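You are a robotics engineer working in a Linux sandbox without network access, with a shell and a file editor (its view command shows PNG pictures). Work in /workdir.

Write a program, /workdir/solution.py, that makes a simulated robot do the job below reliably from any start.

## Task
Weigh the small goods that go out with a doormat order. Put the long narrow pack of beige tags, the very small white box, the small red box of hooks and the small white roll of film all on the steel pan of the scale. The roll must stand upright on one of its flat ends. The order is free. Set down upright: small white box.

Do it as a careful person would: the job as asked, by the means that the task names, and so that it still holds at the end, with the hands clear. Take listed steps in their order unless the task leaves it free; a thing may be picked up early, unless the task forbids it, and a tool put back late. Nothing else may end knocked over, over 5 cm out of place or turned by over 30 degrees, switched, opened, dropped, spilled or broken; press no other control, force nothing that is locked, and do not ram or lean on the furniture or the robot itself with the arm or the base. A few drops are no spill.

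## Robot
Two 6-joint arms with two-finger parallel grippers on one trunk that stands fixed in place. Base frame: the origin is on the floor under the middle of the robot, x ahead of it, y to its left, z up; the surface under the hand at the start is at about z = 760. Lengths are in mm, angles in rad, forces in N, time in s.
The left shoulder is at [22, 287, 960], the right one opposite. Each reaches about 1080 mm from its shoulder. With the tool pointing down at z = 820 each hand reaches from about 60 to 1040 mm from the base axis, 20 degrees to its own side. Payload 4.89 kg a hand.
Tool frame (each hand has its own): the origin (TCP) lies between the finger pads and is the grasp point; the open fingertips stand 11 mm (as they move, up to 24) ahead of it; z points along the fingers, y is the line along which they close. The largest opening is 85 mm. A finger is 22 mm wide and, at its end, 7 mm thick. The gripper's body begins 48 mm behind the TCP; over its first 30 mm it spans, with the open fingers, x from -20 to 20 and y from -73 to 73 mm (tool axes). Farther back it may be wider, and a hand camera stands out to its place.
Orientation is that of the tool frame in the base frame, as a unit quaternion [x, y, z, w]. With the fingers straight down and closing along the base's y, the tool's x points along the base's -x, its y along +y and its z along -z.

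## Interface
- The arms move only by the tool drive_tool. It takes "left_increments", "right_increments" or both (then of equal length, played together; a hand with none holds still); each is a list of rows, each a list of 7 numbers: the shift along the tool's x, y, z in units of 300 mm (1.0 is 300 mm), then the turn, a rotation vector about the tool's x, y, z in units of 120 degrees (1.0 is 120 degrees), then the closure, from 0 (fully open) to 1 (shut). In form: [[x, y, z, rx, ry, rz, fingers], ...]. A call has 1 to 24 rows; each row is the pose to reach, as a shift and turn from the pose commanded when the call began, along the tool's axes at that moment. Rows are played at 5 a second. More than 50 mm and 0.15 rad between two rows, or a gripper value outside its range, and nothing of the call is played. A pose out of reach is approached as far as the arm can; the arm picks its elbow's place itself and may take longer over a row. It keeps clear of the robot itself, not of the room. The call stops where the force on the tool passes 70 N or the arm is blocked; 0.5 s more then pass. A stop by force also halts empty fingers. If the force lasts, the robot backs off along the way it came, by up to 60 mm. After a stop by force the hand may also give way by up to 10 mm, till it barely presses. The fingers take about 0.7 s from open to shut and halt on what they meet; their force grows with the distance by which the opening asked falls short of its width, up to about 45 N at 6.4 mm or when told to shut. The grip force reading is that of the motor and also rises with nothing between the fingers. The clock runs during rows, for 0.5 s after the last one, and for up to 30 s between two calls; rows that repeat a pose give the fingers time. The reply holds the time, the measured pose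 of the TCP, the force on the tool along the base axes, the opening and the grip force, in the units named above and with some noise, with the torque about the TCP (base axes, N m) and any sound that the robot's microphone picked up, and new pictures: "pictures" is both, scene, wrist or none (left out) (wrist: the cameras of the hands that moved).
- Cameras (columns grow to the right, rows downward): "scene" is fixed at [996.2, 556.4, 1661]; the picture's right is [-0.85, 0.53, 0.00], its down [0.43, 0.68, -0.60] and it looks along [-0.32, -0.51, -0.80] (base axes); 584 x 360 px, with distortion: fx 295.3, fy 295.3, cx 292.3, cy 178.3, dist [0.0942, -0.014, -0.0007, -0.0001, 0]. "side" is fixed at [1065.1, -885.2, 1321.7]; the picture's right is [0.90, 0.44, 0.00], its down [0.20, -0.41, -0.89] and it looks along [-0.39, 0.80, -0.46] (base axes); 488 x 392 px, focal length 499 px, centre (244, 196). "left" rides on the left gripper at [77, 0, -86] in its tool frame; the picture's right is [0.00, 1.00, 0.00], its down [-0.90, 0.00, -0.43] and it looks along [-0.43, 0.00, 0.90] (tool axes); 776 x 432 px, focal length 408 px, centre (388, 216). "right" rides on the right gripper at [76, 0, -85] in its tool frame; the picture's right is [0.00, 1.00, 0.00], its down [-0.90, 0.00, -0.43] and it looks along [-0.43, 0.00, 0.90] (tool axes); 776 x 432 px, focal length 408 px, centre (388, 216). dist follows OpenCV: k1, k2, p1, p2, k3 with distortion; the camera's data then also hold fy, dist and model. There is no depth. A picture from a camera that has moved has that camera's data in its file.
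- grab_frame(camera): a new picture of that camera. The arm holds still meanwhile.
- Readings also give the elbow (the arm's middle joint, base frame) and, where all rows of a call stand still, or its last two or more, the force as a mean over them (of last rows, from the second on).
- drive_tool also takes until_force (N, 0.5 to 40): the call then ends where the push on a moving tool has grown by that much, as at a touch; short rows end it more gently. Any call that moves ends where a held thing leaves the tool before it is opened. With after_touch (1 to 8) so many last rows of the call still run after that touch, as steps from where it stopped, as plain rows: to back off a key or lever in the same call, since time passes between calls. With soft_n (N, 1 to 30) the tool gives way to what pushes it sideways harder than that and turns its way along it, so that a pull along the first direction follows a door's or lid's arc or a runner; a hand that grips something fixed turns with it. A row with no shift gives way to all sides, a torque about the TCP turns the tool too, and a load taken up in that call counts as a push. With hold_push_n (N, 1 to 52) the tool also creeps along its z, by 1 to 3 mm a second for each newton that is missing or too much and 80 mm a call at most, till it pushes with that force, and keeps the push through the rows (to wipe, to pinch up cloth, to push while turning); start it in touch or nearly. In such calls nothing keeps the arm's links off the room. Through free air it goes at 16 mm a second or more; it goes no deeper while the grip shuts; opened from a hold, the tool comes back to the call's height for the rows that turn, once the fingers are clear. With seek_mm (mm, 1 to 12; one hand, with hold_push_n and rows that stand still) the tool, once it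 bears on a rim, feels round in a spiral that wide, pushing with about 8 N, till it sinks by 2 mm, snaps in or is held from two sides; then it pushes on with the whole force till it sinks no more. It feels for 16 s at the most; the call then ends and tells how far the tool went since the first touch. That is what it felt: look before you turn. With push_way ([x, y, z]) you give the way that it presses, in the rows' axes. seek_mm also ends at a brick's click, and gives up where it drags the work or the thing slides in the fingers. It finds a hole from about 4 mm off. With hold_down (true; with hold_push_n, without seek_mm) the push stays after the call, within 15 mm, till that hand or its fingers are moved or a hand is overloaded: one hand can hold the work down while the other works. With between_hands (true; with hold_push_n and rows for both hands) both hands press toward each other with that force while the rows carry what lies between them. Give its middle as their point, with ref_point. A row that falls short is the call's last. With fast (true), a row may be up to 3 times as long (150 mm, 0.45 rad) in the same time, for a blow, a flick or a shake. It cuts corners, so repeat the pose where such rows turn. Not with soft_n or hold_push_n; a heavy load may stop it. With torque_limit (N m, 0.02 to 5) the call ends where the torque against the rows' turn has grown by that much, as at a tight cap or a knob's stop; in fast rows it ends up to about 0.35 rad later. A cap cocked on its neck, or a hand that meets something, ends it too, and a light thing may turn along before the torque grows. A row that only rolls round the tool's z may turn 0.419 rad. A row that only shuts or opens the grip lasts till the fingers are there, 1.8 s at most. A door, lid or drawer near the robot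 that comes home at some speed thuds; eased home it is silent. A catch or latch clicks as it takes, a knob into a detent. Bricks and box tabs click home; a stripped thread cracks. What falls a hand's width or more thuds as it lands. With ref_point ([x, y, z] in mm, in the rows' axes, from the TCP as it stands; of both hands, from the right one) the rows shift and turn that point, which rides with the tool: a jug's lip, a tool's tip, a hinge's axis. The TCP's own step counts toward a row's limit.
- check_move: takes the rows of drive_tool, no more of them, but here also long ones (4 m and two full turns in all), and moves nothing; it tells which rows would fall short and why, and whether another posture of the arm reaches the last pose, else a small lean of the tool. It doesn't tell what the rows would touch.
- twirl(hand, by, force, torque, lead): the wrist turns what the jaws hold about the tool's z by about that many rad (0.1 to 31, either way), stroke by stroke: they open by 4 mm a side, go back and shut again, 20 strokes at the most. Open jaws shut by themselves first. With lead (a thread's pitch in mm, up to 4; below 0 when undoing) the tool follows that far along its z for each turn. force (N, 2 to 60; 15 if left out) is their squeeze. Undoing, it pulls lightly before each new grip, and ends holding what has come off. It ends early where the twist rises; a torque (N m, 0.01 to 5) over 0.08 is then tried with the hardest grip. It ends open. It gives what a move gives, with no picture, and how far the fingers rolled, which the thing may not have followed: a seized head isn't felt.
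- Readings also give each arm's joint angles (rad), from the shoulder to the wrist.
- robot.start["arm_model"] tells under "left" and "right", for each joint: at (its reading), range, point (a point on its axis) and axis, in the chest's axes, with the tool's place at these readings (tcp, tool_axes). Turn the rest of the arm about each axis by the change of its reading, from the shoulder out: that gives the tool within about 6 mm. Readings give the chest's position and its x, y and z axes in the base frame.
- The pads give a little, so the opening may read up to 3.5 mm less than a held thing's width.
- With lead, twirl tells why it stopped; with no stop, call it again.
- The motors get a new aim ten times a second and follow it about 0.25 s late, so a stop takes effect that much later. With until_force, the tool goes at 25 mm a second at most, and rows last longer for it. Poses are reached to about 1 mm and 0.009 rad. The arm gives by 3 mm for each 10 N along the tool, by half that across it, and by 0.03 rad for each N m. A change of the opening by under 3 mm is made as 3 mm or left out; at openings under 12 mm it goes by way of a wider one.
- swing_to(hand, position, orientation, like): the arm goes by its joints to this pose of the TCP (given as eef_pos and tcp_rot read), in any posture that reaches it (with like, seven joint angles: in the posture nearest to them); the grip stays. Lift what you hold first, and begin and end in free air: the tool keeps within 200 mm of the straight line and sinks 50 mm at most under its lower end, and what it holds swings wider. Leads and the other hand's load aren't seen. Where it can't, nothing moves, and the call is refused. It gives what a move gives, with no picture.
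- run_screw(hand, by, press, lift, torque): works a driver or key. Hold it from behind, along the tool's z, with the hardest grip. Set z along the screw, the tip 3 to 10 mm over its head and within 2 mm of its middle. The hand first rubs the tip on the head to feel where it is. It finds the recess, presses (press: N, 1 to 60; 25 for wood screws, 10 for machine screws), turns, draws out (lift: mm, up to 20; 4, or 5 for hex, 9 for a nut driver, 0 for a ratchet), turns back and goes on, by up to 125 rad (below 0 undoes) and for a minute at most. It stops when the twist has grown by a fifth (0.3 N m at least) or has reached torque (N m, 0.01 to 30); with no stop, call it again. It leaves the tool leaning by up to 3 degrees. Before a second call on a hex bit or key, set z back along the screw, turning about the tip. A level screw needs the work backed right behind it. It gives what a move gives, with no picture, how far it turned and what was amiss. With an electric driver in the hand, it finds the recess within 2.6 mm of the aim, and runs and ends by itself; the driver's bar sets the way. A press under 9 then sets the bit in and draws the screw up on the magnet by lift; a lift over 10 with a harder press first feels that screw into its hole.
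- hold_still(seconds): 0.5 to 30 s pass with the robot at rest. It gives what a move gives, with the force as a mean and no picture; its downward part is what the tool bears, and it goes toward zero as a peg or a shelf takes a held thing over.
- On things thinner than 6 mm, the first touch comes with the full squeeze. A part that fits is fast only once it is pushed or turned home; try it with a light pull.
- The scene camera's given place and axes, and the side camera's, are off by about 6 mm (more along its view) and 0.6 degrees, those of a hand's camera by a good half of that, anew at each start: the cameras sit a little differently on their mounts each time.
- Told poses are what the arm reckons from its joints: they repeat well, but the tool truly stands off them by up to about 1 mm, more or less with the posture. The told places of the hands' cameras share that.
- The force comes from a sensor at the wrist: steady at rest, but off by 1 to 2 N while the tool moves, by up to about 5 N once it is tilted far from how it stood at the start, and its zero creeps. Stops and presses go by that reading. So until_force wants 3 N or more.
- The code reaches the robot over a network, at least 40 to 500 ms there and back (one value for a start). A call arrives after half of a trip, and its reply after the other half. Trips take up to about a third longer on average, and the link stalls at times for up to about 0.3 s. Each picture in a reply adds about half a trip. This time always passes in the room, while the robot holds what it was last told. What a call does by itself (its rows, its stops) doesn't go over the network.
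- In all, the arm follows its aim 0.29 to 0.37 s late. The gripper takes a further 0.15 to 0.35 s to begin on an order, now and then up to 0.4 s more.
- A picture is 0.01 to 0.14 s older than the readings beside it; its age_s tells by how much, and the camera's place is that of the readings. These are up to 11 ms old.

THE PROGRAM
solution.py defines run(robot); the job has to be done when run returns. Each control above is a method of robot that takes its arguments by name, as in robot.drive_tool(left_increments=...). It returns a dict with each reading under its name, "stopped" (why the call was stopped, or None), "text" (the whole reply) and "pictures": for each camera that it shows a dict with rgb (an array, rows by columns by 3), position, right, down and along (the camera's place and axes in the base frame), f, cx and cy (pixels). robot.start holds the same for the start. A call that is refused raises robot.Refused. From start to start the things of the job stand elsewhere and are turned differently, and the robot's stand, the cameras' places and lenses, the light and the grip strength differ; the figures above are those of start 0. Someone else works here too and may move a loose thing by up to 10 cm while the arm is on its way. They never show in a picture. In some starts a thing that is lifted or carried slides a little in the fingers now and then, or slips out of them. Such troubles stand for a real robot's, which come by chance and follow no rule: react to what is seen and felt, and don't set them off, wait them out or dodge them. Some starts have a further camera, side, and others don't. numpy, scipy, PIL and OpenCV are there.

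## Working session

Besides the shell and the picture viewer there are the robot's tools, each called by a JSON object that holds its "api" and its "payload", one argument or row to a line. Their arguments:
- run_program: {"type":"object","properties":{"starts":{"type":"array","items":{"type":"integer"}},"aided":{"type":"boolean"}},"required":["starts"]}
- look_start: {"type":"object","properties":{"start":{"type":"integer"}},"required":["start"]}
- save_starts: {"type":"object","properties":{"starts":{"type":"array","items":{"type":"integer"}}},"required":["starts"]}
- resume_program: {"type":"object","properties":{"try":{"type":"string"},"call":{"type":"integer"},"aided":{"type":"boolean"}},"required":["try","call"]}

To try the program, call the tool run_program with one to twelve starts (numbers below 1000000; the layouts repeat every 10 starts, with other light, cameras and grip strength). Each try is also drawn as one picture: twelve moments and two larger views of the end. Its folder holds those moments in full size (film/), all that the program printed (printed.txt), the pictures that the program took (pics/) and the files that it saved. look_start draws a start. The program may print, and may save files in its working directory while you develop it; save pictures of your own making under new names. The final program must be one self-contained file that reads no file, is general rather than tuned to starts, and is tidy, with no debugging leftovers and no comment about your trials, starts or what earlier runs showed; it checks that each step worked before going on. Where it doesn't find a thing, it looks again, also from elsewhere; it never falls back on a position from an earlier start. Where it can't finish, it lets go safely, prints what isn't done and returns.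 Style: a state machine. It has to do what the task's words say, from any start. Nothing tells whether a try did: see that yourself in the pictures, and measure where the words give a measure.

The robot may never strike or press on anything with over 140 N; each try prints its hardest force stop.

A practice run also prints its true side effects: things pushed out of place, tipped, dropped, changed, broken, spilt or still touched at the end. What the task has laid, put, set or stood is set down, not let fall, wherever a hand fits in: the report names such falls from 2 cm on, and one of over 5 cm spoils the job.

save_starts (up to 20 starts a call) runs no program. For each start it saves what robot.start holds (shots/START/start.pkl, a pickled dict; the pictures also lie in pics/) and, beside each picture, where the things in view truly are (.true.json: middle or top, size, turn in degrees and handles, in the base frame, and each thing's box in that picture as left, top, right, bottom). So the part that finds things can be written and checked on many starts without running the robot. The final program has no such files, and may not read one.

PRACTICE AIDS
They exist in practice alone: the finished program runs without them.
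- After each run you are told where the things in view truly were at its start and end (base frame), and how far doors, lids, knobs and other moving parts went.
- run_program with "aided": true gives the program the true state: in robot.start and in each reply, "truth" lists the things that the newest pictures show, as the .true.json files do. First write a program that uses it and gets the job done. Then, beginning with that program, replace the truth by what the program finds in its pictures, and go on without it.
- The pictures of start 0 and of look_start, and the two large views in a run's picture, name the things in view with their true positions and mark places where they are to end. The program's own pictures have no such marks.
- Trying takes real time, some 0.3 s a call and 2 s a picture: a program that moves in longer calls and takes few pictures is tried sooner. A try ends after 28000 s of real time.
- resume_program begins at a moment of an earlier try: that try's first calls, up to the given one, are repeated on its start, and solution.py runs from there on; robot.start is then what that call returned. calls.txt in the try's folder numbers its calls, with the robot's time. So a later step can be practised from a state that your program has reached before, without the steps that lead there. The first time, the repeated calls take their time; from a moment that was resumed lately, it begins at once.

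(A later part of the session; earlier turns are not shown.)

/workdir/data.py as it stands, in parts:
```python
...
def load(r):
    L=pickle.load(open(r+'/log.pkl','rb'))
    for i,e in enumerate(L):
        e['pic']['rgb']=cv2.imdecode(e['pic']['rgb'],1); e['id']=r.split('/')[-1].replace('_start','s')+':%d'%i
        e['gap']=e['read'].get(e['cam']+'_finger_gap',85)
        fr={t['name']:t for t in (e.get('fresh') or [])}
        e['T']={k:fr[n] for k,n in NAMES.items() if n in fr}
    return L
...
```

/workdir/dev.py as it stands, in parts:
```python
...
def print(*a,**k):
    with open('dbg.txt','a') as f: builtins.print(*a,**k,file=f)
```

```bash
cd /workdir && sed -n '/SAB near pack/,$p' runs/016_start1/dbg.txt | grep -v "changed by" | sed 's/  */ /g' | cut -c1-120 | head -24; sed -n 160,166p runs/016_start1/calls.txt; python - <<'E'
from data import *
for r in('runs/016_start1','runs/016_start4','runs/016_start7'):
  for e in load(r)[-12:]:
    if 'pack' in e['tag']: print(r[-2:],e['tag'][:10],e['truth']['pack of kraft tags']['centre'],e['truth']['pack of kraft tags']['yaw'],e['truth']['pack of kraft tags']['tilt'])
E
sed -n '/approach RAISED/,+8p' runs/016_start7/dbg.txt | sed 's/  */ /g' | cut -c1-150
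```

```text
SAB near pack 110
 444.9 #154 p36 lost_hold>check (0s) 
 446.9 #156 p37 check>choose (5s) pack 165x26x16 [ 671 -272 760] y-0 s0.97 err [-2 0 0] tilt 0
 446.9 #156 p37 choose>drag_clear (1s) 
 477.9 #163 p38 drag_clear RAISED Stuck('the hand fell short')
 479.9 #164 p38 back_off>choose (0s) 
 479.9 #164 p38 choose>drag_clear (1s) 
 508.2 #171 p39 drag_clear RAISED Stuck('the hand fell short')
 510.2 #172 p39 back_off>choose (0s) 
 510.2 #172 p39 choose>drag_clear (1s) 
 539.1 #179 p40 drag_clear RAISED Stuck('the hand fell short')
 541.0 #180 p40 back_off>choose (0s) 
 541.0 #180 p40 choose>drag_clear (1s) 
 572.4 #189 p41 drag_clear>check (6s) 
 574.5 #191 p42 check>choose (2s) pack 165x26x16 [ 675 -231 760] y0 s0.99 err [0 3 0] tilt 0
 574.5 #191 p42 choose>drag_clear (1s) 
 607.6 #200 p43 drag_clear>check (6s) 
 609.3 #202 p44 check>choose (2s) pack 165x26x16 [ 676 -175 760] y4 s1.00 err [0 2 0] tilt 0
 609.3 #202 p44 choose>verify (0s) 
 616.0 #204 p45 verify>finish (2s) 
 620.6 #205 p45 finish>None (0s) 
160 467.6 s drive_tool
161 470.3 s drive_tool
162 474.5 s drive_tool
163 477.9 s drive_tool
164 479.9 s drive_tool
165 485.6 s drive_tool
166 485.7 s grab_frame
t1 check pack [560.0, -92.0, 768.0] -90.0 0
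t1 look_close [560.0, -92.0, 768.0] -90.0 0
t1 approach p [560.0, -92.0, 768.0] -90.0 0
t1 check pack [673.0, -272.0, 768.0] -90.0 0
t1 drag_clear [673.0, -272.0, 768.0] -90.0 0
t1 drag_clear [674.0, -269.0, 768.0] -90.0 0
t1 drag_clear [673.0, -266.0, 768.0] -90.0 0
t1 drag_clear [674.0, -262.0, 768.0] -90.0 0
t1 check pack [675.0, -234.0, 768.0] -90.0 0
t1 drag_clear [675.0, -234.0, 768.0] -90.0 0
t1 check pack [676.0, -177.0, 768.0] -86.0 0
t1 verify pac [676.0, -177.0, 768.0] -86.0 0
t4 look_close [561.0, -62.0, 768.0] -90.0 0
t4 approach p [561.0, -62.0, 768.0] -90.0 0
t4 check pack [671.0, -226.0, 768.0] -91.0 0
t4 drag_clear [671.0, -226.0, 768.0] -91.0 0
t4 drag_clear [671.0, -223.0, 768.0] -91.0 0
t4 drag_clear [672.0, -211.0, 768.0] -93.0 0
t4 drag_clear [673.0, -201.0, 768.0] -93.0 0
t4 check pack [674.0, -145.0, 768.0] -92.0 0
t4 look_close [674.0, -145.0, 768.0] -92.0 0
t4 approach p [674.0, -145.0, 768.0] -92.0 0
t4 check pack [711.0, -292.0, 873.0] -90.0 0
t4 verify pac [711.0, -292.0, 873.0] -90.0 0
t7 check pack [526.0, -102.0, 768.0] -90.0 0
t7 look_close [526.0, -102.0, 768.0] -90.0 0
t7 approach p [526.0, -102.0, 768.0] -90.0 0
t7 check pack [618.0, -219.0, 768.0] -90.0 0
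t7 drag_clear [618.0, -219.0, 768.0] -90.0 0
t7 drag_clear [618.0, -213.0, 768.0] -90.0 0
t7 drag_clear [618.0, -200.0, 768.0] -90.0 0
t7 check pack [618.0, -144.0, 768.0] -93.0 0
t7 look_close [618.0, -144.0, 768.0] -93.0 0
t7 approach p [618.0, -144.0, 768.0] -93.0 0
t7 check pack [658.0, -291.0, 873.0] -90.0 0
t7 verify pac [658.0, -291.0, 873.0] -90.0 0
 241.7 #72 p24 approach RAISED Stuck('no way within reach')
 248.0 #73 p24 back_off>choose (0s) 
 275.4 #79 p27 fit_grasp>approach (2s) small 40x21x26 [ 614 -212 760] y40 s0.76 err [-2 -1 0] tilt 0 | right yaw 40 p -0.75 w 21 sh 11 op 45
 291.9 #83 p28 approach>pick_up (1s) small 40x21x26 [ 615 -212 760] y40 s0.76 err [-1 -1 0] tilt 0
 300.3 #86 p28 pick_up>choose_goals (0s) gap 21.2
 311.9 #87 p28 carry>set_down (6s) to 40x21x26 [ 657 -431 865] y-90 s0.00
 stop#89 stopped in row 19 (right hand): the force on the tool changed by as much as was asked; the [ 658. -406. 893.] 21.2 [2.6, 0.9, 0.8]
 325.1 #92 p28 set_down>check (0s) 
 328.3 #94 p29 check>choose (2s) small 40x21x26 [ 659 -432 865] y-90 s0.87 err [ 1 -2 0] tilt 0
```

```bash
cd /workdir; ls; cat mk.sh; cat build.sh; wc -l src/*.py
```

```text
__pycache__
build.sh
crops.py
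data.py
dev.py
devsab.py
devtail.py
ds.sh
ev.py
explore1.py
geo.py
kin.py
lsheet.py
mk.sh
mont.py
pics
runs
s1.out
s2.out
sheet.py
shots
sol.py
solution.py
src
start0
sub.py
t2.py
tab.py
tb.py
tc.py
tc2.py
tcal.py
tcal2.py
te.out
te.pkl
te.py
tf.py
tk.py
tnear.py
tp.py
tplan.py
tq.py
tsweep.py
ttip.py
tv.py
tw.py
tw2.pkl
tw2.py
tw3.py
tw4.py
twr.py
v
cd /workdir; bash build.sh
if [ "$1" = final ]; then cp sol.py solution.py
elif [ -n "$1" ]; then (cat sol.py devtail.py; sed "s/=MODE/='$1'/" devsab.py) > solution.py
else cat sol.py devtail.py > solution.py; fi; python -c "import solution"
cd /workdir; cat src/*.py > sol.py
   56 src/00_head.py
  140 src/10_shapes.py
  258 src/20_vision.py
   56 src/30_hand.py
  115 src/40_arm.py
  144 src/50_room.py
  201 src/60_plan.py
  378 src/70_job.py
 1348 total
```

```bash
cd /workdir; cat src/00_head.py src/10_shapes.py src/20_vision.py
```

```text
"""Weigh the small goods: tags, white box, red box and film roll go on the pan of the scale.

The hand cameras find the things by fitting their outlines to the edges in a picture. A state
machine then takes one thing at a time; what lies out of reach of the arm beside the scale is
passed to it by way of a free spot on the table. Lengths are in mm, angles in rad, forces in N.
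A hand's pose is (x, y, z, yaw, pitch): at pitch 0 the fingers point down, and at yaw 0 the
camera is on the robot's side of them.
"""
import itertools
from dataclasses import dataclass, field, replace
from functools import cached_property

import cv2
import numpy as np
from scipy.spatial.transform import Rotation

TABLE_Z = 760.0
PAN_Z = TABLE_Z + 105.0
WORK_AREA = np.array([[330.0, -700.0], [1050.0, 550.0]])
UP = np.array([0.0, 0.0, 1.0])


# ---------------------------------------------------------------- small helpers

def ramp(value, low, high):
    """0 at low, 1 at high, straight between and level beyond."""
    return np.clip((value - low) / (high - low), 0.0, 1.0)


def wrap(angle, period=2 * np.pi):
    return (angle + period / 2) % period - period / 2


def about_z(angle):
    c, s = np.cos(angle), np.sin(angle)
    return np.array([[c, -s, 0.0], [s, c, 0.0], [0.0, 0.0, 1.0]])


def about_y(angle):
    c, s = np.cos(angle), np.sin(angle)
    return np.array([[c, 0.0, s], [0.0, 1.0, 0.0], [-s, 0.0, c]])


def lattice(*axes):
    """Every combination of the given values, one to a row."""
    return np.stack(np.meshgrid(*axes, indexing="ij"), -1).reshape(-1, len(axes)).astype(float)


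def span(low, high, step):
    """Evenly spaced values from low to high, at most step apart."""
    return np.linspace(low, high, int(np.ceil(np.linalg.norm(np.subtract(high, low)) / step)) + 1)


def around(spot, reach):
    """The square about a spot, as two xy corners."""
    return np.array([spot[:2] - reach, spot[:2] + reach])


# ---------------------------------------------------------------- shapes of the things

@dataclass(eq=False)
class Shape:
    """A convex thing as it rests on z = 0, with its longer side along x."""
    size: np.ndarray
    ends: np.ndarray        # the two ends of each edge
    normals: np.ndarray     # the normals of the two faces that meet in each edge
    smooth: np.ndarray      # edges of a round wall, which show only as its outline
    paint: dict             # colour name: points on the thing that have this colour
    round: bool = False     # round as seen from above
    turns: tuple = (-np.pi / 2, np.pi / 2)

    @property
    def radius(self):
        return self.size[0] / 2 if self.round else float(np.hypot(*self.size[:2])) / 2

    @cached_property
    def points(self):
        """Points all round its footprint."""
        if self.round:
            return circle(self.radius, 0.0, 16)
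        x, y = self.size[:2] / 2
        return lattice(span(-x, x, 14), span(-y, y, 14), [0.0])


def box(size, colour, along=(-0.3, 0.0, 0.3), across=(-0.25, 0.25), outline_only=False, **options):
    size = np.array(size, float)
    ends, normals = [], []
    for axis, first, second in itertools.product(range(3), (-1, 1), (-1, 1)):
        run, one, other = np.roll(np.eye(3), -axis, 0)
        middle = first * one + second * other + UP
        ends.append([(middle - run) * size / 2, (middle + run) * size / 2])
        normals.append([first * one, second * other])
    paint = {colour: lattice(along, across, [1.0]) * size}
    return Shape(size, np.array(ends), np.array(normals), np.full(12, outline_only), paint, **options)


def circle(radius, height, count, start=0.0):
    angles = 2 * np.pi * (np.arange(count) + start) / count
    return np.stack([radius * np.cos(angles), radius * np.sin(angles), np.full(count, height)], -1)


def reel(width, height, bore, colour, core=None, sides=20):
    """A roll of film or tape that stands on a flat end."""
    outward = circle(1.0, 0.0, sides, 0.5)
    ends, normals, smooth = [], [], []
    for level, face in ((0.0, -UP), (height, UP)):
        for radius, beside in ((width / 2, outward), (bore / 2, [face] * sides)):
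            rim = circle(radius, level, sides)
            ends += list(zip(rim, np.roll(rim, -1, 0)))
            normals += [(face, normal) for normal in beside]
            smooth += [False] * sides
    ends += list(zip(circle(width / 2, 0.0, sides), circle(width / 2, height, sides)))
    normals += list(zip(outward, np.roll(outward, 1, 0)))
    smooth += [True] * sides
    paint = {colour: circle((width + bore) / 4, height, 10)}
    if core:
        paint[core] = circle(bore / 5, height, 3)
    return Shape(np.array([width, width, height], float), np.array(ends), np.array(normals),
                 np.array(smooth), paint, round=True, turns=(0.0, 0.0))


def laid_down(standing, colour):
    """The same roll on its side, with its axis along x."""
    width, _, length = standing.size
    tip = about_y(np.pi / 2)
    size = np.array([length, width, width])
    paint = {colour: lattice((-0.3, 0.0, 0.3), (-0.15, 0.15), [0.97]) * size}
    return Shape(size, standing.ends @ tip.T + [-length / 2, 0.0, width / 2],
                 standing.normals @ tip.T, standing.smooth, paint)


def lettering(*lines):
    """A picture of printed lines (text, width in mm) that are 5 mm high, at two pixels to the mm."""
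    rows = []
    for text, width in lines:
        ink = cv2.putText(np.zeros((60, 200), np.uint8), text, (10, 45), cv2.FONT_HERSHEY_SIMPLEX, 1.4, 255, 5)
        x, y, w, h = cv2.boundingRect(ink)
        line = cv2.resize(ink[y:y + h, x:x + w], (2 * width, 10), interpolation=cv2.INTER_AREA)
        rows.append(np.pad(line, ((2, 2), (18 - width, 18 - width))))
    return cv2.GaussianBlur(np.float32(255 - np.vstack(rows)), (0, 0), 0.8)


WHITE_BOX_LABEL = lettering(("No.10", 17), ("1000", 13))
PAN = box((226, 315, 10), "neutral", turns=(-0.5, 0.5))
BLACK_BOX = box((193, 193, 76), "dark", along=(-0.4, 0.0, 0.4), across=(-0.4, 0.0, 0.4),
                outline_only=True, turns=(-np.pi / 4, np.pi / 4))
TAPE = reel(101, 46, 76, "yellow")
ROLL = reel(58, 62, 24, "film", core="bore")
TAG_ENDS = (-0.44, -0.32, -0.2, 0.2, 0.32, 0.44)
SHAPES = {
    "red": [box(size, "red") for size in ((70, 45, 24), (70, 24, 45), (45, 24, 70))],
    "white": [box(size, "white", along=(-0.25, 0.0, 0.25), across=(-0.12, 0.12))
              for size in ((40, 21, 26), (40, 26, 21), (26, 21, 40))],
    "roll": [ROLL, laid_down(ROLL, "film")],
    "tags": [box(size, "beige", along=TAG_ENDS) for size in ((165, 26, 16), (165, 16, 26))],
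}


@dataclass(eq=False)
class Place:
    """A shape at a place: the middle of its foot, its turn about the vertical, and how well it was seen."""
    shape: Shape
    foot: np.ndarray
    yaw: float
    score: float = 0.0

    @property
    def middle(self):
        return self.foot + UP * self.shape.size[2] / 2

    @property
    def top(self):
        return self.foot + UP * self.shape.size[2]

    @property
    def points(self):
        return self.shape.points @ about_z(self.yaw).T + self.foot

    def apart(self, other):
        return float(np.linalg.norm(self.foot[:2] - other.foot[:2]))

    def agrees(self, other, within):
        turned = 0.0 if self.shape.round else abs(wrap(self.yaw - other.yaw, np.pi))
        return self.shape is other.shape and np.linalg.norm(self.foot - other.foot) < within and turned < 0.2

    def beside(self, points):
        """How far points lie outside its footprint; below 0 within it."""
        local = (points[..., :2] - self.foot[:2]) @ about_z(self.yaw)[:2, :2]
        if self.shape.round:
            return np.linalg.norm(local, axis=-1) - self.shape.radius
        out = abs(local) - self.shape.size[:2] / 2
        return np.linalg.norm(np.maximum(out, 0), axis=-1) + np.minimum(out.max(-1), 0)

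    def distance(self, points):
        above = abs(points[..., 2] - self.middle[2]) - self.shape.size[2] / 2
        return np.hypot(np.maximum(self.beside(points), 0), np.maximum(above, 0))


# ---------------------------------------------------------------- seeing

class View:
    """A picture of a hand camera, with the edges and colours that shapes are matched against."""
    DIRECTIONS = 12

    def __init__(self, picture, eye, cast, own_fingers):
        self.rgb = np.asarray(picture["rgb"], np.float32)
        self.eye = eye
        self.cast = cast
        self.axes = np.array([picture["right"], picture["down"], picture["along"]], float)
        self.focal = float(picture["f"])
        self.centre = np.array([picture["cx"], picture["cy"]], float)
        self.height, self.width = self.rgb.shape[:2]
        hidden = np.zeros((self.height, self.width), np.uint8)
        for corners in own_fingers:
            cv2.fillConvexPoly(hidden, cv2.convexHull(self.project(corners).astype(np.int32)), 1)
        hidden = cv2.dilate(hidden, np.ones((19, 19), np.uint8))
        hidden[:2] = hidden[-2:] = hidden[:, :2] = hidden[:, -2:] = 1
        self.open = hidden == 0
        self.widened = {}

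    def project(self, points):
        local = (points - self.eye) @ self.axes.T
        return self.centre + self.focal * local[..., :2] / np.maximum(local[..., 2:], 10.0)

    def pixels(self, columns, rows):
        """Indices into a flattened picture; spots outside it fall on its hidden border."""
        return (np.clip(rows, 0, self.height - 1).astype(np.int32) * self.width
                + np.clip(columns, 0, self.width - 1).astype(np.int32))

    def shows(self, points):
        return self.open.ravel()[self.pixels(*np.moveaxis(self.project(points), -1, 0))]

    @cached_property
    def edges(self):
        """For each direction, how surely a clean edge of that direction passes each pixel."""
        logs = np.log(self.rgb + 30.0)
        red, green, blue = np.moveaxis(logs, -1, 0)
        tint = cv2.GaussianBlur(np.dstack([red + blue - 2 * green, red - blue]), (0, 0), 0.8)
        image = cv2.GaussianBlur(np.dstack([logs.mean(-1), tint]), (0, 0), 0.9)
        slope_x = cv2.Sobel(image, -1, 1, 0, scale=1 / 8)
        slope_y = cv2.Sobel(image, -1, 0, 1, scale=1 / 8)
        x, y = np.meshgrid(np.arange(-5, 6), np.arange(-5, 6))
        maps = []
        for angle in np.arange(self.DIRECTIONS) * np.pi / self.DIRECTIONS:
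            c, s = float(np.cos(angle)), float(np.sin(angle))
            along, across = x * c + y * s, y * c - x * s
            stroke = np.exp(-along ** 2 / 16 - across ** 2 / 0.6)
            flanks = np.exp(-along ** 2 / 4 - (abs(across) - 3) ** 2 / 0.8)
            step = self.strength(cv2.filter2D(slope_y * c - slope_x * s, -1, stroke / stroke.sum()))
            crest = np.maximum(step - cv2.filter2D(step, -1, flanks / flanks.sum()), 0)
            clutter = cv2.filter2D(self.strength(slope_x * c + slope_y * s), -1, stroke / stroke.sum())
            maps.append(255 * ramp(crest / (crest + 0.7 * clutter + 0.002), 0.28, 0.75) * self.open)
        return np.array(maps, np.uint8)

    @staticmethod
    def strength(slopes):
        return np.sqrt(cv2.transform(slopes * slopes, np.ones((1, 3))))

    def edges_within(self, slack):
        if slack not in self.widened:
            disc = cv2.getStructuringElement(cv2.MORPH_ELLIPSE, (2 * slack + 1, 2 * slack + 1))
            self.widened[slack] = np.array([cv2.dilate(one, disc) for one in self.edges]).ravel()
        return self.widened[slack]

    @cached_property
    def colours(self):
        """How well each pixel fits each named colour, whatever the exposure and the colour cast."""
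        soft = cv2.GaussianBlur(self.rgb, (0, 0), 1.2) + 1.0
        grey = soft.mean(-1)
        burnt = ramp(grey, 228, 248)
        balanced = soft * (self.cast.mean() / self.cast) ** (1 - burnt[..., None])
        red, green, blue = np.moveaxis(balanced, -1, 0)
        light = grey / np.percentile(grey[self.open], 92)
        neutral = ramp(1 - balanced.min(-1) / balanced.max(-1), 0.2, 0.1)
        warmth = (red - blue) / red
        hue = (green - blue) / np.maximum(red - blue, 1.0)
        rough = np.hypot(cv2.Sobel(grey, -1, 1, 0), cv2.Sobel(grey, -1, 0, 1)) / (8 * grey)
        even = ramp(cv2.blur(rough, (5, 5)), 0.03, 0.012)
        beige = ramp(warmth + 0.025 * burnt, 0.03, 0.09) * ramp(warmth, 0.6, 0.45) * ramp(hue, 0.08, 0.2) * ramp(hue, 1.15, 0.95)
        return {
            "red": ramp(warmth, 0.06, 0.2) * ramp(hue, 0.3, 0.18),
            "beige": np.maximum(beige * ramp(light, 0.2, 0.35), 0.62 * burnt),
            "yellow": ramp(warmth, 0.15, 0.35) * ramp(hue, 0.5, 0.7),
            "white": neutral * ramp(light, 0.3, 0.45) * (0.5 + 0.5 * even),
            "film": neutral * ramp(light, 0.25, 0.4),
            "bore": ramp(light, 0.55, 0.35),
            "dark": ramp(light, 0.55, 0.35),
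            "neutral": neutral * ramp(light, 0.15, 0.25),
            "table": neutral * ramp(light, 0.45, 0.6) * even,
        }

    def spots(self, points, poses):
        """The columns and rows at which a shape's points appear, for each pose (x, y, z, yaw)."""
        x, y, z = points.T
        terms = np.column_stack([poses[:, :3] - self.eye, np.cos(poses[:, 3]), np.sin(poses[:, 3]), np.ones(len(poses))])
        right, down, ahead = (
            terms.astype(np.float32) @ np.array([0 * x + a, 0 * x + b, 0 * x + c, a * x + b * y, b * x - a * y, c * z], np.float32)
            for a, b, c in self.axes)
        scale = self.focal / np.maximum(ahead, 10.0)
        return right * scale + float(self.centre[0]), down * scale + float(self.centre[1])

    def paint_match(self, shape, poses):
        match = np.ones(len(poses))
        for colour, points in shape.paint.items():
            at = self.pixels(*self.spots(points, poses))
            seen = self.open.ravel()[at]
            match *= (self.colours[colour].ravel()[at] * seen).sum(1) / np.maximum(seen.sum(1), len(points) / 2)
        return match

    def outline_match(self, shape, poses, slack, samples):
        """How well the edges that the shape would show in each pose are there, from 0 to 1."""
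        c, s = np.cos(poses[:, 3]), np.sin(poses[:, 3])
        x, y, z = (self.eye - poses[:, :3]).T
        eye = np.stack([c * x + s * y, c * y - s * x, z], -1)
        middles = shape.ends.mean(1)
        one, other = (eye @ normals.T > (middles * normals).sum(1) for normals in np.moveaxis(shape.normals, 1, 0))
        visible = np.where(shape.smooth, one ^ other, one | other)
        used = visible.any(0)
        (u, v), (end_u, end_v) = (self.spots(ends, poses) for ends in np.moveaxis(shape.ends[used], 1, 0))
        du, dv = end_u - u, end_v - v
        length = np.hypot(du, dv) + 0.1
        layer = np.rint(np.arctan2(dv, du) * (self.DIRECTIONS / np.pi)).astype(np.int32) % self.DIRECTIONS * self.open.size
        edges = self.edges_within(slack)
        found, seen = np.zeros_like(u), np.zeros_like(u)
        for fraction in np.linspace(0, 1, samples + 2)[1:-1].tolist():
            at = self.pixels(u + du * fraction, v + dv * fraction)
            found += edges[layer + at]
            seen += self.open.ravel()[at]
        found, seen = found / (255 * samples), seen / samples
        weight = visible[:, used] * np.minimum(length / 8, np.sqrt(length / 8)) * (0.4 + 0.6 * middles[used, 2] / shape.size[2])
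        in_view = np.maximum((weight * seen).sum(1), 0.8 * weight.sum(1)) + 0.01
        if not shape.smooth.any() and slack < 2:
            for fraction in (-9 / length, 1 + 9 / length):
                found -= 0.25 * seen * edges[layer + self.pixels(u + du * fraction, v + dv * fraction)] / 255
        return (weight * found).sum(1) / in_view

    def match(self, shape, poses, slack, samples):
        paint = self.paint_match(shape, poses)
        likely = np.flatnonzero(paint > 0.45)
        scores = np.zeros(len(poses))
        for part in np.array_split(likely, len(likely) * len(shape.ends) // 30000 + 1):
            if len(part):
                scores[part] = ramp(paint[part], 0.1, 0.85) * self.outline_match(shape, poses[part], slack, samples)
        return scores

    def refine(self, shape, pose, step, give=4.0):
        """Climb to the best pose nearby; its height may give a little, as the camera's own does."""
        level = pose[2]
        sight = (pose[:3] + UP * shape.size[2] - self.eye) / (pose[2] + shape.size[2] - self.eye[2])
        moves = lattice((0, -1, 1), (0, -1, 1), (0, -1, 1), (0,) if shape.round else (0, -1, 1))
        per_mm = self.focal / np.linalg.norm(pose[:3] - self.eye)
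        samples = int(np.clip(150 / len(shape.ends), 2, 12))
        while step * per_mm > 0.4:
            shifts = moves * [step, step, 0.0, step / shape.radius]
            shifts[:, :3] += moves[:, 2:3] * sight * min(step, 2.0)
            for _ in range(6):
                poses = pose + shifts
                scores = self.match(shape, poses, int(step * per_mm * 0.6), samples)
                best = int(np.argmax(scores * (abs(poses[:, 2] - level) <= give)))
                pose = poses[best]
                if best == 0:
                    break
            step /= 2
        score = float(self.match(shape, pose[None], 1, samples)[0])
        return Place(shape, pose[:3], float(pose[3]), score)

    def find(self, shape, level, area, count=3):
        """The best fits of a shape that rests at the given level, within area (two xy corners)."""
        step = float(np.clip(shape.size[1] / 7, 3.0, 9.0))
        places = lattice(span(area[0][0], area[1][0], step), span(area[0][1], area[1][1], step), [level])
        tops = places + UP * shape.size[2]
        places = places[self.shows(tops) & (np.linalg.norm(tops - self.eye, axis=1) < 750)]
        if not len(places):
            return []
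        yaws = span(*shape.turns, 1.3 * step / shape.radius)
        ranges = np.linalg.norm(places + UP * shape.size[2] - self.eye, axis=1)
        slacks = np.rint(0.7 * step * self.focal / ranges).astype(int)
        samples = int(np.clip(shape.size[1] / 25, 3, 7)) if len(shape.ends) < 20 else 1
        scores = np.zeros((len(places), len(yaws)))
        for slack, (index, yaw) in itertools.product(np.unique(slacks), enumerate(yaws)):
            chosen = slacks == slack
            poses = np.column_stack([places[chosen], np.full(chosen.sum(), yaw)])
            scores[chosen, index] = self.match(shape, poses, int(slack), samples)
        best, found = scores.max(1), []
        while len(found) < 3 * count and best.max() > 0.25:
            index = int(best.argmax())
            found.append(self.refine(shape, np.append(places[index], yaws[scores[index].argmax()]), step * 0.7))
            best[np.linalg.norm(places - places[index], axis=1) < min(shape.size[1] / 2, 22.0)] = 0
        return [replace(one, foot=np.append(one.foot[:2], level)) for one in distinct(found, 0.8 * shape.size[1])[:count]]

    def read(self, label, place, end):
        """Which way is up for a label on an end (1 or -1) of a box, in the box's axes; None if none shows."""
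        fit = self.refine(place.shape, np.append(place.foot, place.yaw), 3.0)
        outward, up = np.array([end, 0.0, 0.0]), np.eye(3)[1 + np.argmax(fit.shape.size[1:])]
        face = lattice(span(15, -15, 0.5), span(-12.5, 12.5, 0.5)) @ [up, np.cross(up, outward)] + outward * fit.shape.size / 2
        at = self.project(face @ about_z(fit.yaw).T + fit.middle) - 0.5
        patch = cv2.remap(self.rgb.mean(-1), np.float32(at).reshape(61, 51, 2), None, cv2.INTER_CUBIC)
        patch, label = (cv2.GaussianBlur(one, (0, 0), 0.5) - cv2.GaussianBlur(one, (0, 0), 2.5) for one in (patch, label))
        right, wrong = (cv2.matchTemplate(patch, one, cv2.TM_CCOEFF_NORMED).max() for one in (label, cv2.flip(label, -1)))
        return up * np.sign(right - wrong) if max(right, wrong) > 0.45 and abs(right - wrong) > 0.1 else None


def distinct(places, apart):
    """The places, best seen first, without those that are near a better one."""
    kept = []
    for one in sorted(places, key=lambda place: -place.score):
        if all(one.apart(other) > apart for other in kept):
            kept.append(one)
    return kept


def locate(views, shape, level, area=WORK_AREA):
    """Where the views agree that a shape rests, scored by the two that show it best."""
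    agreed = []
    guesses = [one for view in views for one in view.find(shape, level, area)]
    for guess in distinct(guesses, 12.0)[:8]:
        pose = np.append(guess.foot, guess.yaw)
        fits = [view.refine(shape, pose, 5.0) for view in views if view.shows(guess.top)]
        fits = sorted(fits or [guess], key=lambda fit: -fit.score)[:2]
        foot = np.mean([fit.foot for fit in fits if fit.score >= 0.8 * fits[0].score], 0)
        agreed.append(Place(shape, np.append(foot[:2], level), fits[0].yaw, sum(fit.score for fit in fits) / 2))
    return distinct(agreed, 0.8 * shape.size[1])


def colour_cast(picture):
    """The colour of the brighter grey parts of a picture that shows much of the table."""
    rgb = cv2.GaussianBlur(np.asarray(picture["rgb"], np.float32), (0, 0), 2).reshape(-1, 3) + 1.0
    top = rgb.max(1)
    plain = rgb[(top - rgb.min(1) < 0.25 * top) & (top < 245) & (top > 0.5 * np.percentile(top, 90))]
    return np.median(plain, 0) if len(plain) > 500 else np.ones(3, np.float32)


def camera_offset(pictures, tcp, turn, gap):
    """How far a hand camera sits from its told place (tool axes), by where it sees the open pads.

    The fingers reach in from the lower edge and stay dark in all the pictures; the pose is that of
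    the last one. The answer is None where they don't stand out.
    """
    view = View(pictures[-1], np.array(pictures[-1]["position"], float), None, [])
    grey = np.max([np.mean(picture["rgb"], -1) for picture in pictures], 0)
    patches = cv2.connectedComponents(np.uint8(cv2.medianBlur(np.uint8(grey), 3) < 0.66 * np.median(grey)))[1]
    dark = np.argwhere(np.isin(patches, patches[-1]) & (patches > 0))[:, ::-1] + 0.5
    slopes, values = [], []
    for side, (axis, x, behind) in itertools.product((-1, 1), ((0, -11.0, 4.5), (1, 9.0, 0.0))):
        corner = tcp + turn @ [x, side * gap / 2, fingertip(gap) - behind]
        near = dark[np.linalg.norm(dark - view.project(corner), axis=1) < 45, axis]
        if len(near) < 100:
            return None
        extreme = near.max() if (side, axis) == (-1, 0) else near.min()
        plane = view.axes[axis] - view.axes[2] * (extreme - view.centre[axis]) / view.focal
        slopes.append(plane @ turn)
        values.append(plane @ (corner - view.eye))
    offset = np.linalg.lstsq(np.array(slopes), np.array(values), rcond=None)[0]
    return offset if np.linalg.norm(offset) < 14 and abs(values[1] - values[3]) < 2.5 else None
```

```bash
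cd /workdir; cat src/30_hand.py src/40_arm.py src/50_room.py
```

```text
# ---------------------------------------------------------------- the hand's own shape

MAX_GAP = 85.0
CAMERA_AXIS = np.array([-0.43, 0.0, 0.90])


def tool(pose):
    """The tool's axes, as columns, for one pose or many."""
    return Rotation.from_euler("ZY", np.asarray(pose)[..., 3:] * [1, -1]).as_matrix() * [-1, 1, -1]


def carried(points, poses):
    """Where points given in the tool frame are, in each of the poses."""
    return points @ np.swapaxes(tool(poses), -1, -2) + poses[..., None, :3]


def drawn_back(pose, rise, back=0.0):
    """The pose drawn back along the fingers by rise, and toward the camera's side by back."""
    return pose + np.append(tool(pose) @ [back, 0.0, -rise], [0.0, 0.0])


def raised(pose, height):
    return pose + [0.0, 0.0, height, 0.0, 0.0]


def fingertip(gap):
    """How far the fingertips stand ahead of the TCP at this opening."""
    return np.sqrt(57.15 ** 2 - (gap / 2 - 5.2) ** 2) - 32.9


def finger_parts(gap):
    """The corners of the convex parts of both fingers and of the palm, in the tool frame."""
    half, tip = gap / 2, fingertip(gap)
    knuckle = (np.interp(gap, (0, 43, 85), (62, 68, 71)), -np.interp(gap, (0, 43, 85), (66, 80, 94)))
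    sections = (
        (11, [(half, tip), (half + 7, tip), (half + 13, tip - 7), (half + 13, tip - 42), (half, tip - 42)]),
        (18, [(half + 2, tip - 42), (half + 32, tip - 47), knuckle, (5, -80)]),
        (20, [(0, -50), (22, -50), (42, -85), (0, -85)]),
    )
    return [np.array([(x, side * y, z) for x in (-width, width) for y, z in outline])
            for side in (-1, 1) for width, outline in sections]


BODY = np.vstack([
    lattice(span(38, 102, 16), (-14, 14), (-86, -120)),
    lattice((-56, -43, -30), (-19, 0, 19), (-86, -126)),
    *(circle(radius, -behind, 12) for radius, behind in ((38, 103), (40, 140), (48, 180), (60, 240), (60, 300))),
])


def hand_points(gap, step=12.0):
    """Points on the outside of the hand, with its camera and wrist, in the tool frame."""
    lines = [span(one, other, step)[1:] for part in finger_parts(gap) for one, other in zip(part, np.roll(part, -1, 0))]
    return np.vstack([*lines, BODY])


# ---------------------------------------------------------------- moving an arm

class Slipped(Exception):
    """The held thing has left the fingers."""


class Stuck(Exception):
    """A move can't be made, or didn't get where it should."""


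class Arm:
    """One arm with its gripper and its camera."""
    MAX_STRETCH = 800.0
    TURN_PACE = 0.13

    def __init__(self, robot, hand):
        self.robot, self.hand = robot, hand
        self.side = 1 if hand == "left" else -1
        self.base = np.add(robot.start["chest position"], robot.start["arm_model"][hand]["point"][0])
        self.rest = np.array([390.0, self.side * 490.0, 1180.0, 0.0, 0.0])
        self.closure = 0.0
        self.holding = False
        self.cast = None
        self.offset = np.zeros(3)
        self.read(robot.start)

    def read(self, reply):
        self.turn = Rotation.from_quat(reply[f"{self.hand}_tcp_rot"]).as_matrix()
        yaw = np.arctan2(-self.turn[0, 1], self.turn[1, 1])
        pitch = np.arcsin(self.turn[:, 2] @ about_z(yaw)[:, 0])
        self.pose = np.append(reply[f"{self.hand}_eef_pos"], [yaw, pitch])
        self.gap = float(reply[f"{self.hand}_finger_gap"])

    def heading(self, points):
        return np.arctan2(points[..., 1] - self.base[1], points[..., 0] - self.base[0])

    def wrist(self, poses):
        """The middles of the three wrist joints, from the hand to the forearm."""
        along = tool(poses)[..., 2]
        centre = poses[..., :3] - 242 * along
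        out = np.linalg.norm((centre - self.base)[..., :2], axis=-1)
        swing = self.heading(centre) + self.side * np.arcsin(134 / np.maximum(out, 135))
        across = np.stack([-np.sin(swing), np.cos(swing), 0 * swing], -1)
        link = np.cross(across, along)
        second = centre + 100 * link / np.linalg.norm(link, axis=-1, keepdims=True)
        return np.stack([centre, second, second + 127 * self.side * across], -2)

    def outline(self, poses):
        """Points on the outside of the hand and on the underside of the wrist, in each of the poses."""
        joints = self.wrist(poses)[:, :, None] + circle(60.0, -45.0, 8)
        return np.hstack([carried(hand_points(self.gap, 40.0), poses), joints.reshape(len(poses), -1, 3)])

    def reaches(self, poses, spare=0.0):
        forearm = self.wrist(poses)[..., 2, :] - self.base
        return bool(np.all((np.linalg.norm(forearm, axis=-1) < self.MAX_STRETCH - spare)
                           & (np.linalg.norm(forearm[..., :2], axis=-1) > 120)
                           & (abs(poses[..., 3] - self.heading(poses)) < 2.55) & (abs(poses[..., 3]) < 2.9)))

    def drive(self, poses, **options):
        """Play one row for each pose; tell why the call was stopped, if it was."""
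        shifts = (poses[:, :3] - self.pose[:3]) @ self.turn / 300
        turns = Rotation.from_matrix(self.turn.T @ tool(poses)).as_rotvec() / np.radians(120)
        rows = np.column_stack([shifts, turns, np.full(len(poses), self.closure)])
        return self.play(rows, **options)

    def play(self, rows, **options):
        reply = self.robot.drive_tool(**{f"{self.hand}_increments": rows.tolist()}, pictures="none", **options)
        self.read(reply)
        if self.holding and (self.gap < 12 or "left the tool" in (reply["stopped"] or "")):
            self.holding = False
            raise Slipped
        return reply["stopped"]

    def follow(self, path, pace=45.0, **options):
        """Ease along a path at pace mm a row. With until_force, tell whether it ended at a touch."""
        path = np.vstack([self.pose, path])
        steps = np.diff(path, axis=0)
        rows = np.hypot(np.linalg.norm(steps[:, :3], axis=1) / pace, np.linalg.norm(steps[:, 3:], axis=1) / self.TURN_PACE)
        marks = np.append(0.0, np.cumsum(rows))
        stages = span(0.0, marks[-1], 21.0)
        for begin, end in zip(stages, stages[1:]):
            count = int(np.ceil(end - begin)) + 3
            speeds = np.minimum(np.minimum(np.arange(count), np.arange(count)[::-1]) + 1, 3)
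            at = begin + (end - begin) * np.cumsum(speeds) / speeds.sum()
            stopped = self.drive(np.column_stack([np.interp(at, marks, column) for column in path.T]), **options)
            if stopped and "until_force" in options:
                return True
            if stopped:
                raise Stuck(stopped)
        if np.linalg.norm(self.pose[:3] - path[-1, :3]) > 10:
            raise Stuck("the hand fell short")
        return False

    def set_gap(self, gap):
        self.closure = float(1 - gap / MAX_GAP)
        self.holding = False
        self.play(np.array([[0.0] * 6 + [self.closure]] * 2))

    def picture(self):
        return self.robot.grab_frame(camera=self.hand)["pictures"][self.hand]

    def look(self):
        picture = self.picture()
        return View(picture, picture["position"] + self.turn @ self.offset, colour_cast(picture) if self.cast is None else self.cast,
                    [carried(part, self.pose) for part in finger_parts(self.gap)])

    def calibrate(self, pictures):
        """Learn the camera's colour cast and true place from pictures of the table, the last taken just now."""
        self.cast = colour_cast(pictures[-1])
        offset = camera_offset(pictures, self.pose[:3], self.turn, self.gap)
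        if offset is not None:
            self.offset = offset
        return offset is not None


# ---------------------------------------------------------------- the room and the ways through it

SCALE_TOP = TABLE_Z + 420.0
SCALE_PARTS = (     # shape, its distance behind the middle of the pan, the height of its foot
    (box((232, 320, PAN_Z - TABLE_Z), None), 0.0, TABLE_Z),
    (box((90, 320, 86), None), -156.0, TABLE_Z),
    (box((28, 28, 420), None), 137.0, TABLE_Z),
    (box((40, 180, 95), None), 141.0, SCALE_TOP - 95),
)
CLUTTER = ((BLACK_BOX, 1, 0.58), (TAPE, 2, 0.2))     # shape, how many there are, the least fit that counts
TALLEST_LOOSE = 80.0
FLAT_LITTER = 12.0


class Room:
    """What is known of the table top: the scale, the clutter, the goods, and where it is bare."""
    CELL = 5.0
    CORNER = np.array([100.0, -900.0])
    CELLS = (240, 360)

    def __init__(self, things):
        self.things = things
        self.pan = None
        self.clutter = []
        self.unseen = TALLEST_LOOSE     # the height of the tallest clutter that hasn't been found
        self.grid = lattice(*map(np.arange, self.CELLS), [0.0]) * self.CELL + np.append(self.CORNER, TABLE_Z)
        self.bare = np.zeros(len(self.grid), bool)

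    def cells(self, points):
        index = np.clip(np.rint((points[..., :2] - self.CORNER) / self.CELL), 0, np.subtract(self.CELLS, 1)).astype(int)
        return index[..., 0] * self.CELLS[1] + index[..., 1]

    def by_pan(self, behind, aside, level):
        """A spot given from the middle of the pan: away from the scale's front, and to its left."""
        return np.append(self.pan.foot[:2], level) + about_z(self.pan.yaw) @ [behind, aside, 0.0]

    def map_out(self, views):
        """Note the bare table and the things that stand about, and see the pan more exactly."""
        votes = np.zeros(len(self.grid))
        for view in views:
            at = view.pixels(*view.project(self.grid).T)
            votes += view.open.ravel()[at] * (view.colours["table"].ravel()[at] - 0.6)
        self.bare = votes > 0
        fits = [view.refine(PAN, np.append(self.pan.foot, self.pan.yaw), 4.0) for view in views]
        fits = [fit for fit in fits if fit.score > 0.7] or [self.pan]
        self.pan = Place(PAN, np.append(np.mean([fit.foot[:2] for fit in fits], 0), self.pan.foot[2]),
                         float(np.mean([fit.yaw for fit in fits])))
        self.clutter, self.unseen = [], 0.0
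        for shape, count, least in CLUTTER:
            found = [one for one in locate(views, shape, TABLE_Z) if one.score > least and self.bears(one)]
            self.clutter += found[:count]
            self.unseen = max(self.unseen, shape.size[2] * (len(found) < count))

    def obstacles(self, but=None):
        scale = [Place(shape, self.by_pan(behind, 0.0, level), self.pan.yaw) for shape, behind, level in SCALE_PARTS]
        return scale + self.clutter + [thing.place for thing in self.things if thing is not but and thing.place]

    def on_pan(self, place, margin):
        return place.foot[2] == PAN_Z and self.pan.beside(place.points).max() < -margin

    def bears(self, place, but=None):
        """Whether something could rest at this place."""
        if place.foot[2] == PAN_Z and self.pan.beside(place.foot) > 0:
            return False
        return all(other.distance(place.middle) > 3 for other in self.obstacles(but))

    def clearance(self, arm, poses, gap, level=TABLE_Z, but=None):
        """The least distance of hand and wrist from what rises above a level, and of the hand's body from the level."""
        hand, joints = carried(hand_points(gap), poses), arm.wrist(poses)
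        nearest = min(min(other.distance(hand).min(), other.distance(joints).min() - 72)
                      for other in self.obstacles(but) if other.top[2] > level)
        return min(nearest, carried(BODY, poses)[..., 2].min() - level)

    def ground(self, margin, litter, but=None):
        """The height of each cell, with the obstacles grown by margin, and litter where it isn't bare."""
        if self.pan is None:
            return np.full(len(self.grid), SCALE_TOP)
        width = 2 * int(np.ceil(margin / self.CELL)) + 1
        bare = cv2.erode(self.bare.reshape(self.CELLS).astype(np.uint8), np.ones((width, width), np.uint8))
        heights = TABLE_Z + np.where(bare.ravel(), 0.0, litter)
        for other in self.obstacles(but):
            near = other.beside(self.grid) < margin
            heights[near] = np.maximum(heights[near], other.top[2])
        return heights

    def free_way(self, arm, goal):
        """A way for the empty hand that stays well above everything; it may begin at the edge of the reach."""
        path = np.linspace(arm.pose, goal, 40)
        hand = arm.outline(path)
        ground = np.maximum(self.ground(25.0, 0.0), TABLE_Z + TALLEST_LOOSE)
        lifts = np.maximum((ground[self.cells(hand)] + 30 - hand[..., 2]).max(1), 0)
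        path[:, 2] = sloped(path, path[:, 2] + lifts, 1.0)
        if not arm.reaches(path[15:]):
            raise Stuck("no way within reach")
        return np.vstack([path, goal])

    def low_way(self, arm, goal, thing, load, lift):
        """A way that keeps the load (points in the tool frame) low, and off edges it could tumble from."""
        litter = max(FLAT_LITTER, self.unseen)
        tight, wide = self.ground(0.0, self.unseen, thing), self.ground(14.0, litter, thing)
        start, aside = arm.pose, self.step_clear(arm.pose, load, lift, thing)
        low, high = np.minimum(start, goal) - 80, np.maximum(start, goal) + 80
        best = (np.inf, None)
        for x, y, turn in lattice(span(low[0], high[0], 40), span(low[1], high[1], 40), (0.0, -0.8, 0.8)):
            via = np.append([x, y], (start + goal)[2:] / 2 + [0.0, turn, 0.0])
            corners = np.array([start, aside, via, goal])
            marks = run_along(corners)
            if marks[-1] >= best[0]:
                continue
            run = span(0.0, marks[-1] + 1, 8.0)
            path = np.column_stack([np.interp(run, marks, column) for column in corners.T])
            spots = np.hstack([carried(load, path), arm.outline(path)])
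            above = np.where(np.arange(spots.shape[1]) < len(load), lift, 12.0)
            cells = self.cells(spots)
            at_end = np.minimum(run, marks[-1] - run) < 25
            ground = np.where(at_end[:, None], tight[cells], wide[cells])
            path[:, 2] = sloped(path, path[:, 2] + (ground + above - spots[..., 2]).max(1), 2.5)
            near, under = ground[:, :len(load)], tight[cells[:, :len(load)]]
            drop = carried(load[:1], path)[:, 0, 2] - under.min(1)
            uneven = (near > TABLE_Z + litter).any(1) & (under != PAN_Z).any(1)
            cost = marks[-1] * (1 + np.mean(drop) / 50 + 10 * np.mean(uneven))
            if cost < best[0] and arm.reaches(path):
                best = (cost, path)
        return best[1]

    def step_clear(self, pose, load, lift, thing):
        """The pose, or one a short step aside if that takes the load farther from something tall."""
        steps = pose + np.pad(circle(20.0, 0.0, 12), ((1, 0), (0, 2)))
        spots = carried(load, steps)
        gaps = [other.beside(spots).min(1) for other in self.obstacles(thing) if other.top[2] > spots[0, 0, 2] + lift]
        return steps[np.argmax(np.minimum(np.min(gaps, 0), 30.0))]


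def run_along(path):
    """The level length of a path up to each of its poses; a turn counts as the way of a point 100 mm out."""
    return np.append(0.0, np.cumsum(np.linalg.norm(np.diff(path, axis=0) * [1, 1, 0, 100, 100], axis=1)))


def sloped(path, heights, slope):
    """The lowest heights along a path that reach the given ones and climb no steeper than slope."""
    run = run_along(path)
    return (heights - slope * abs(run[:, None] - run)).max(1)
```

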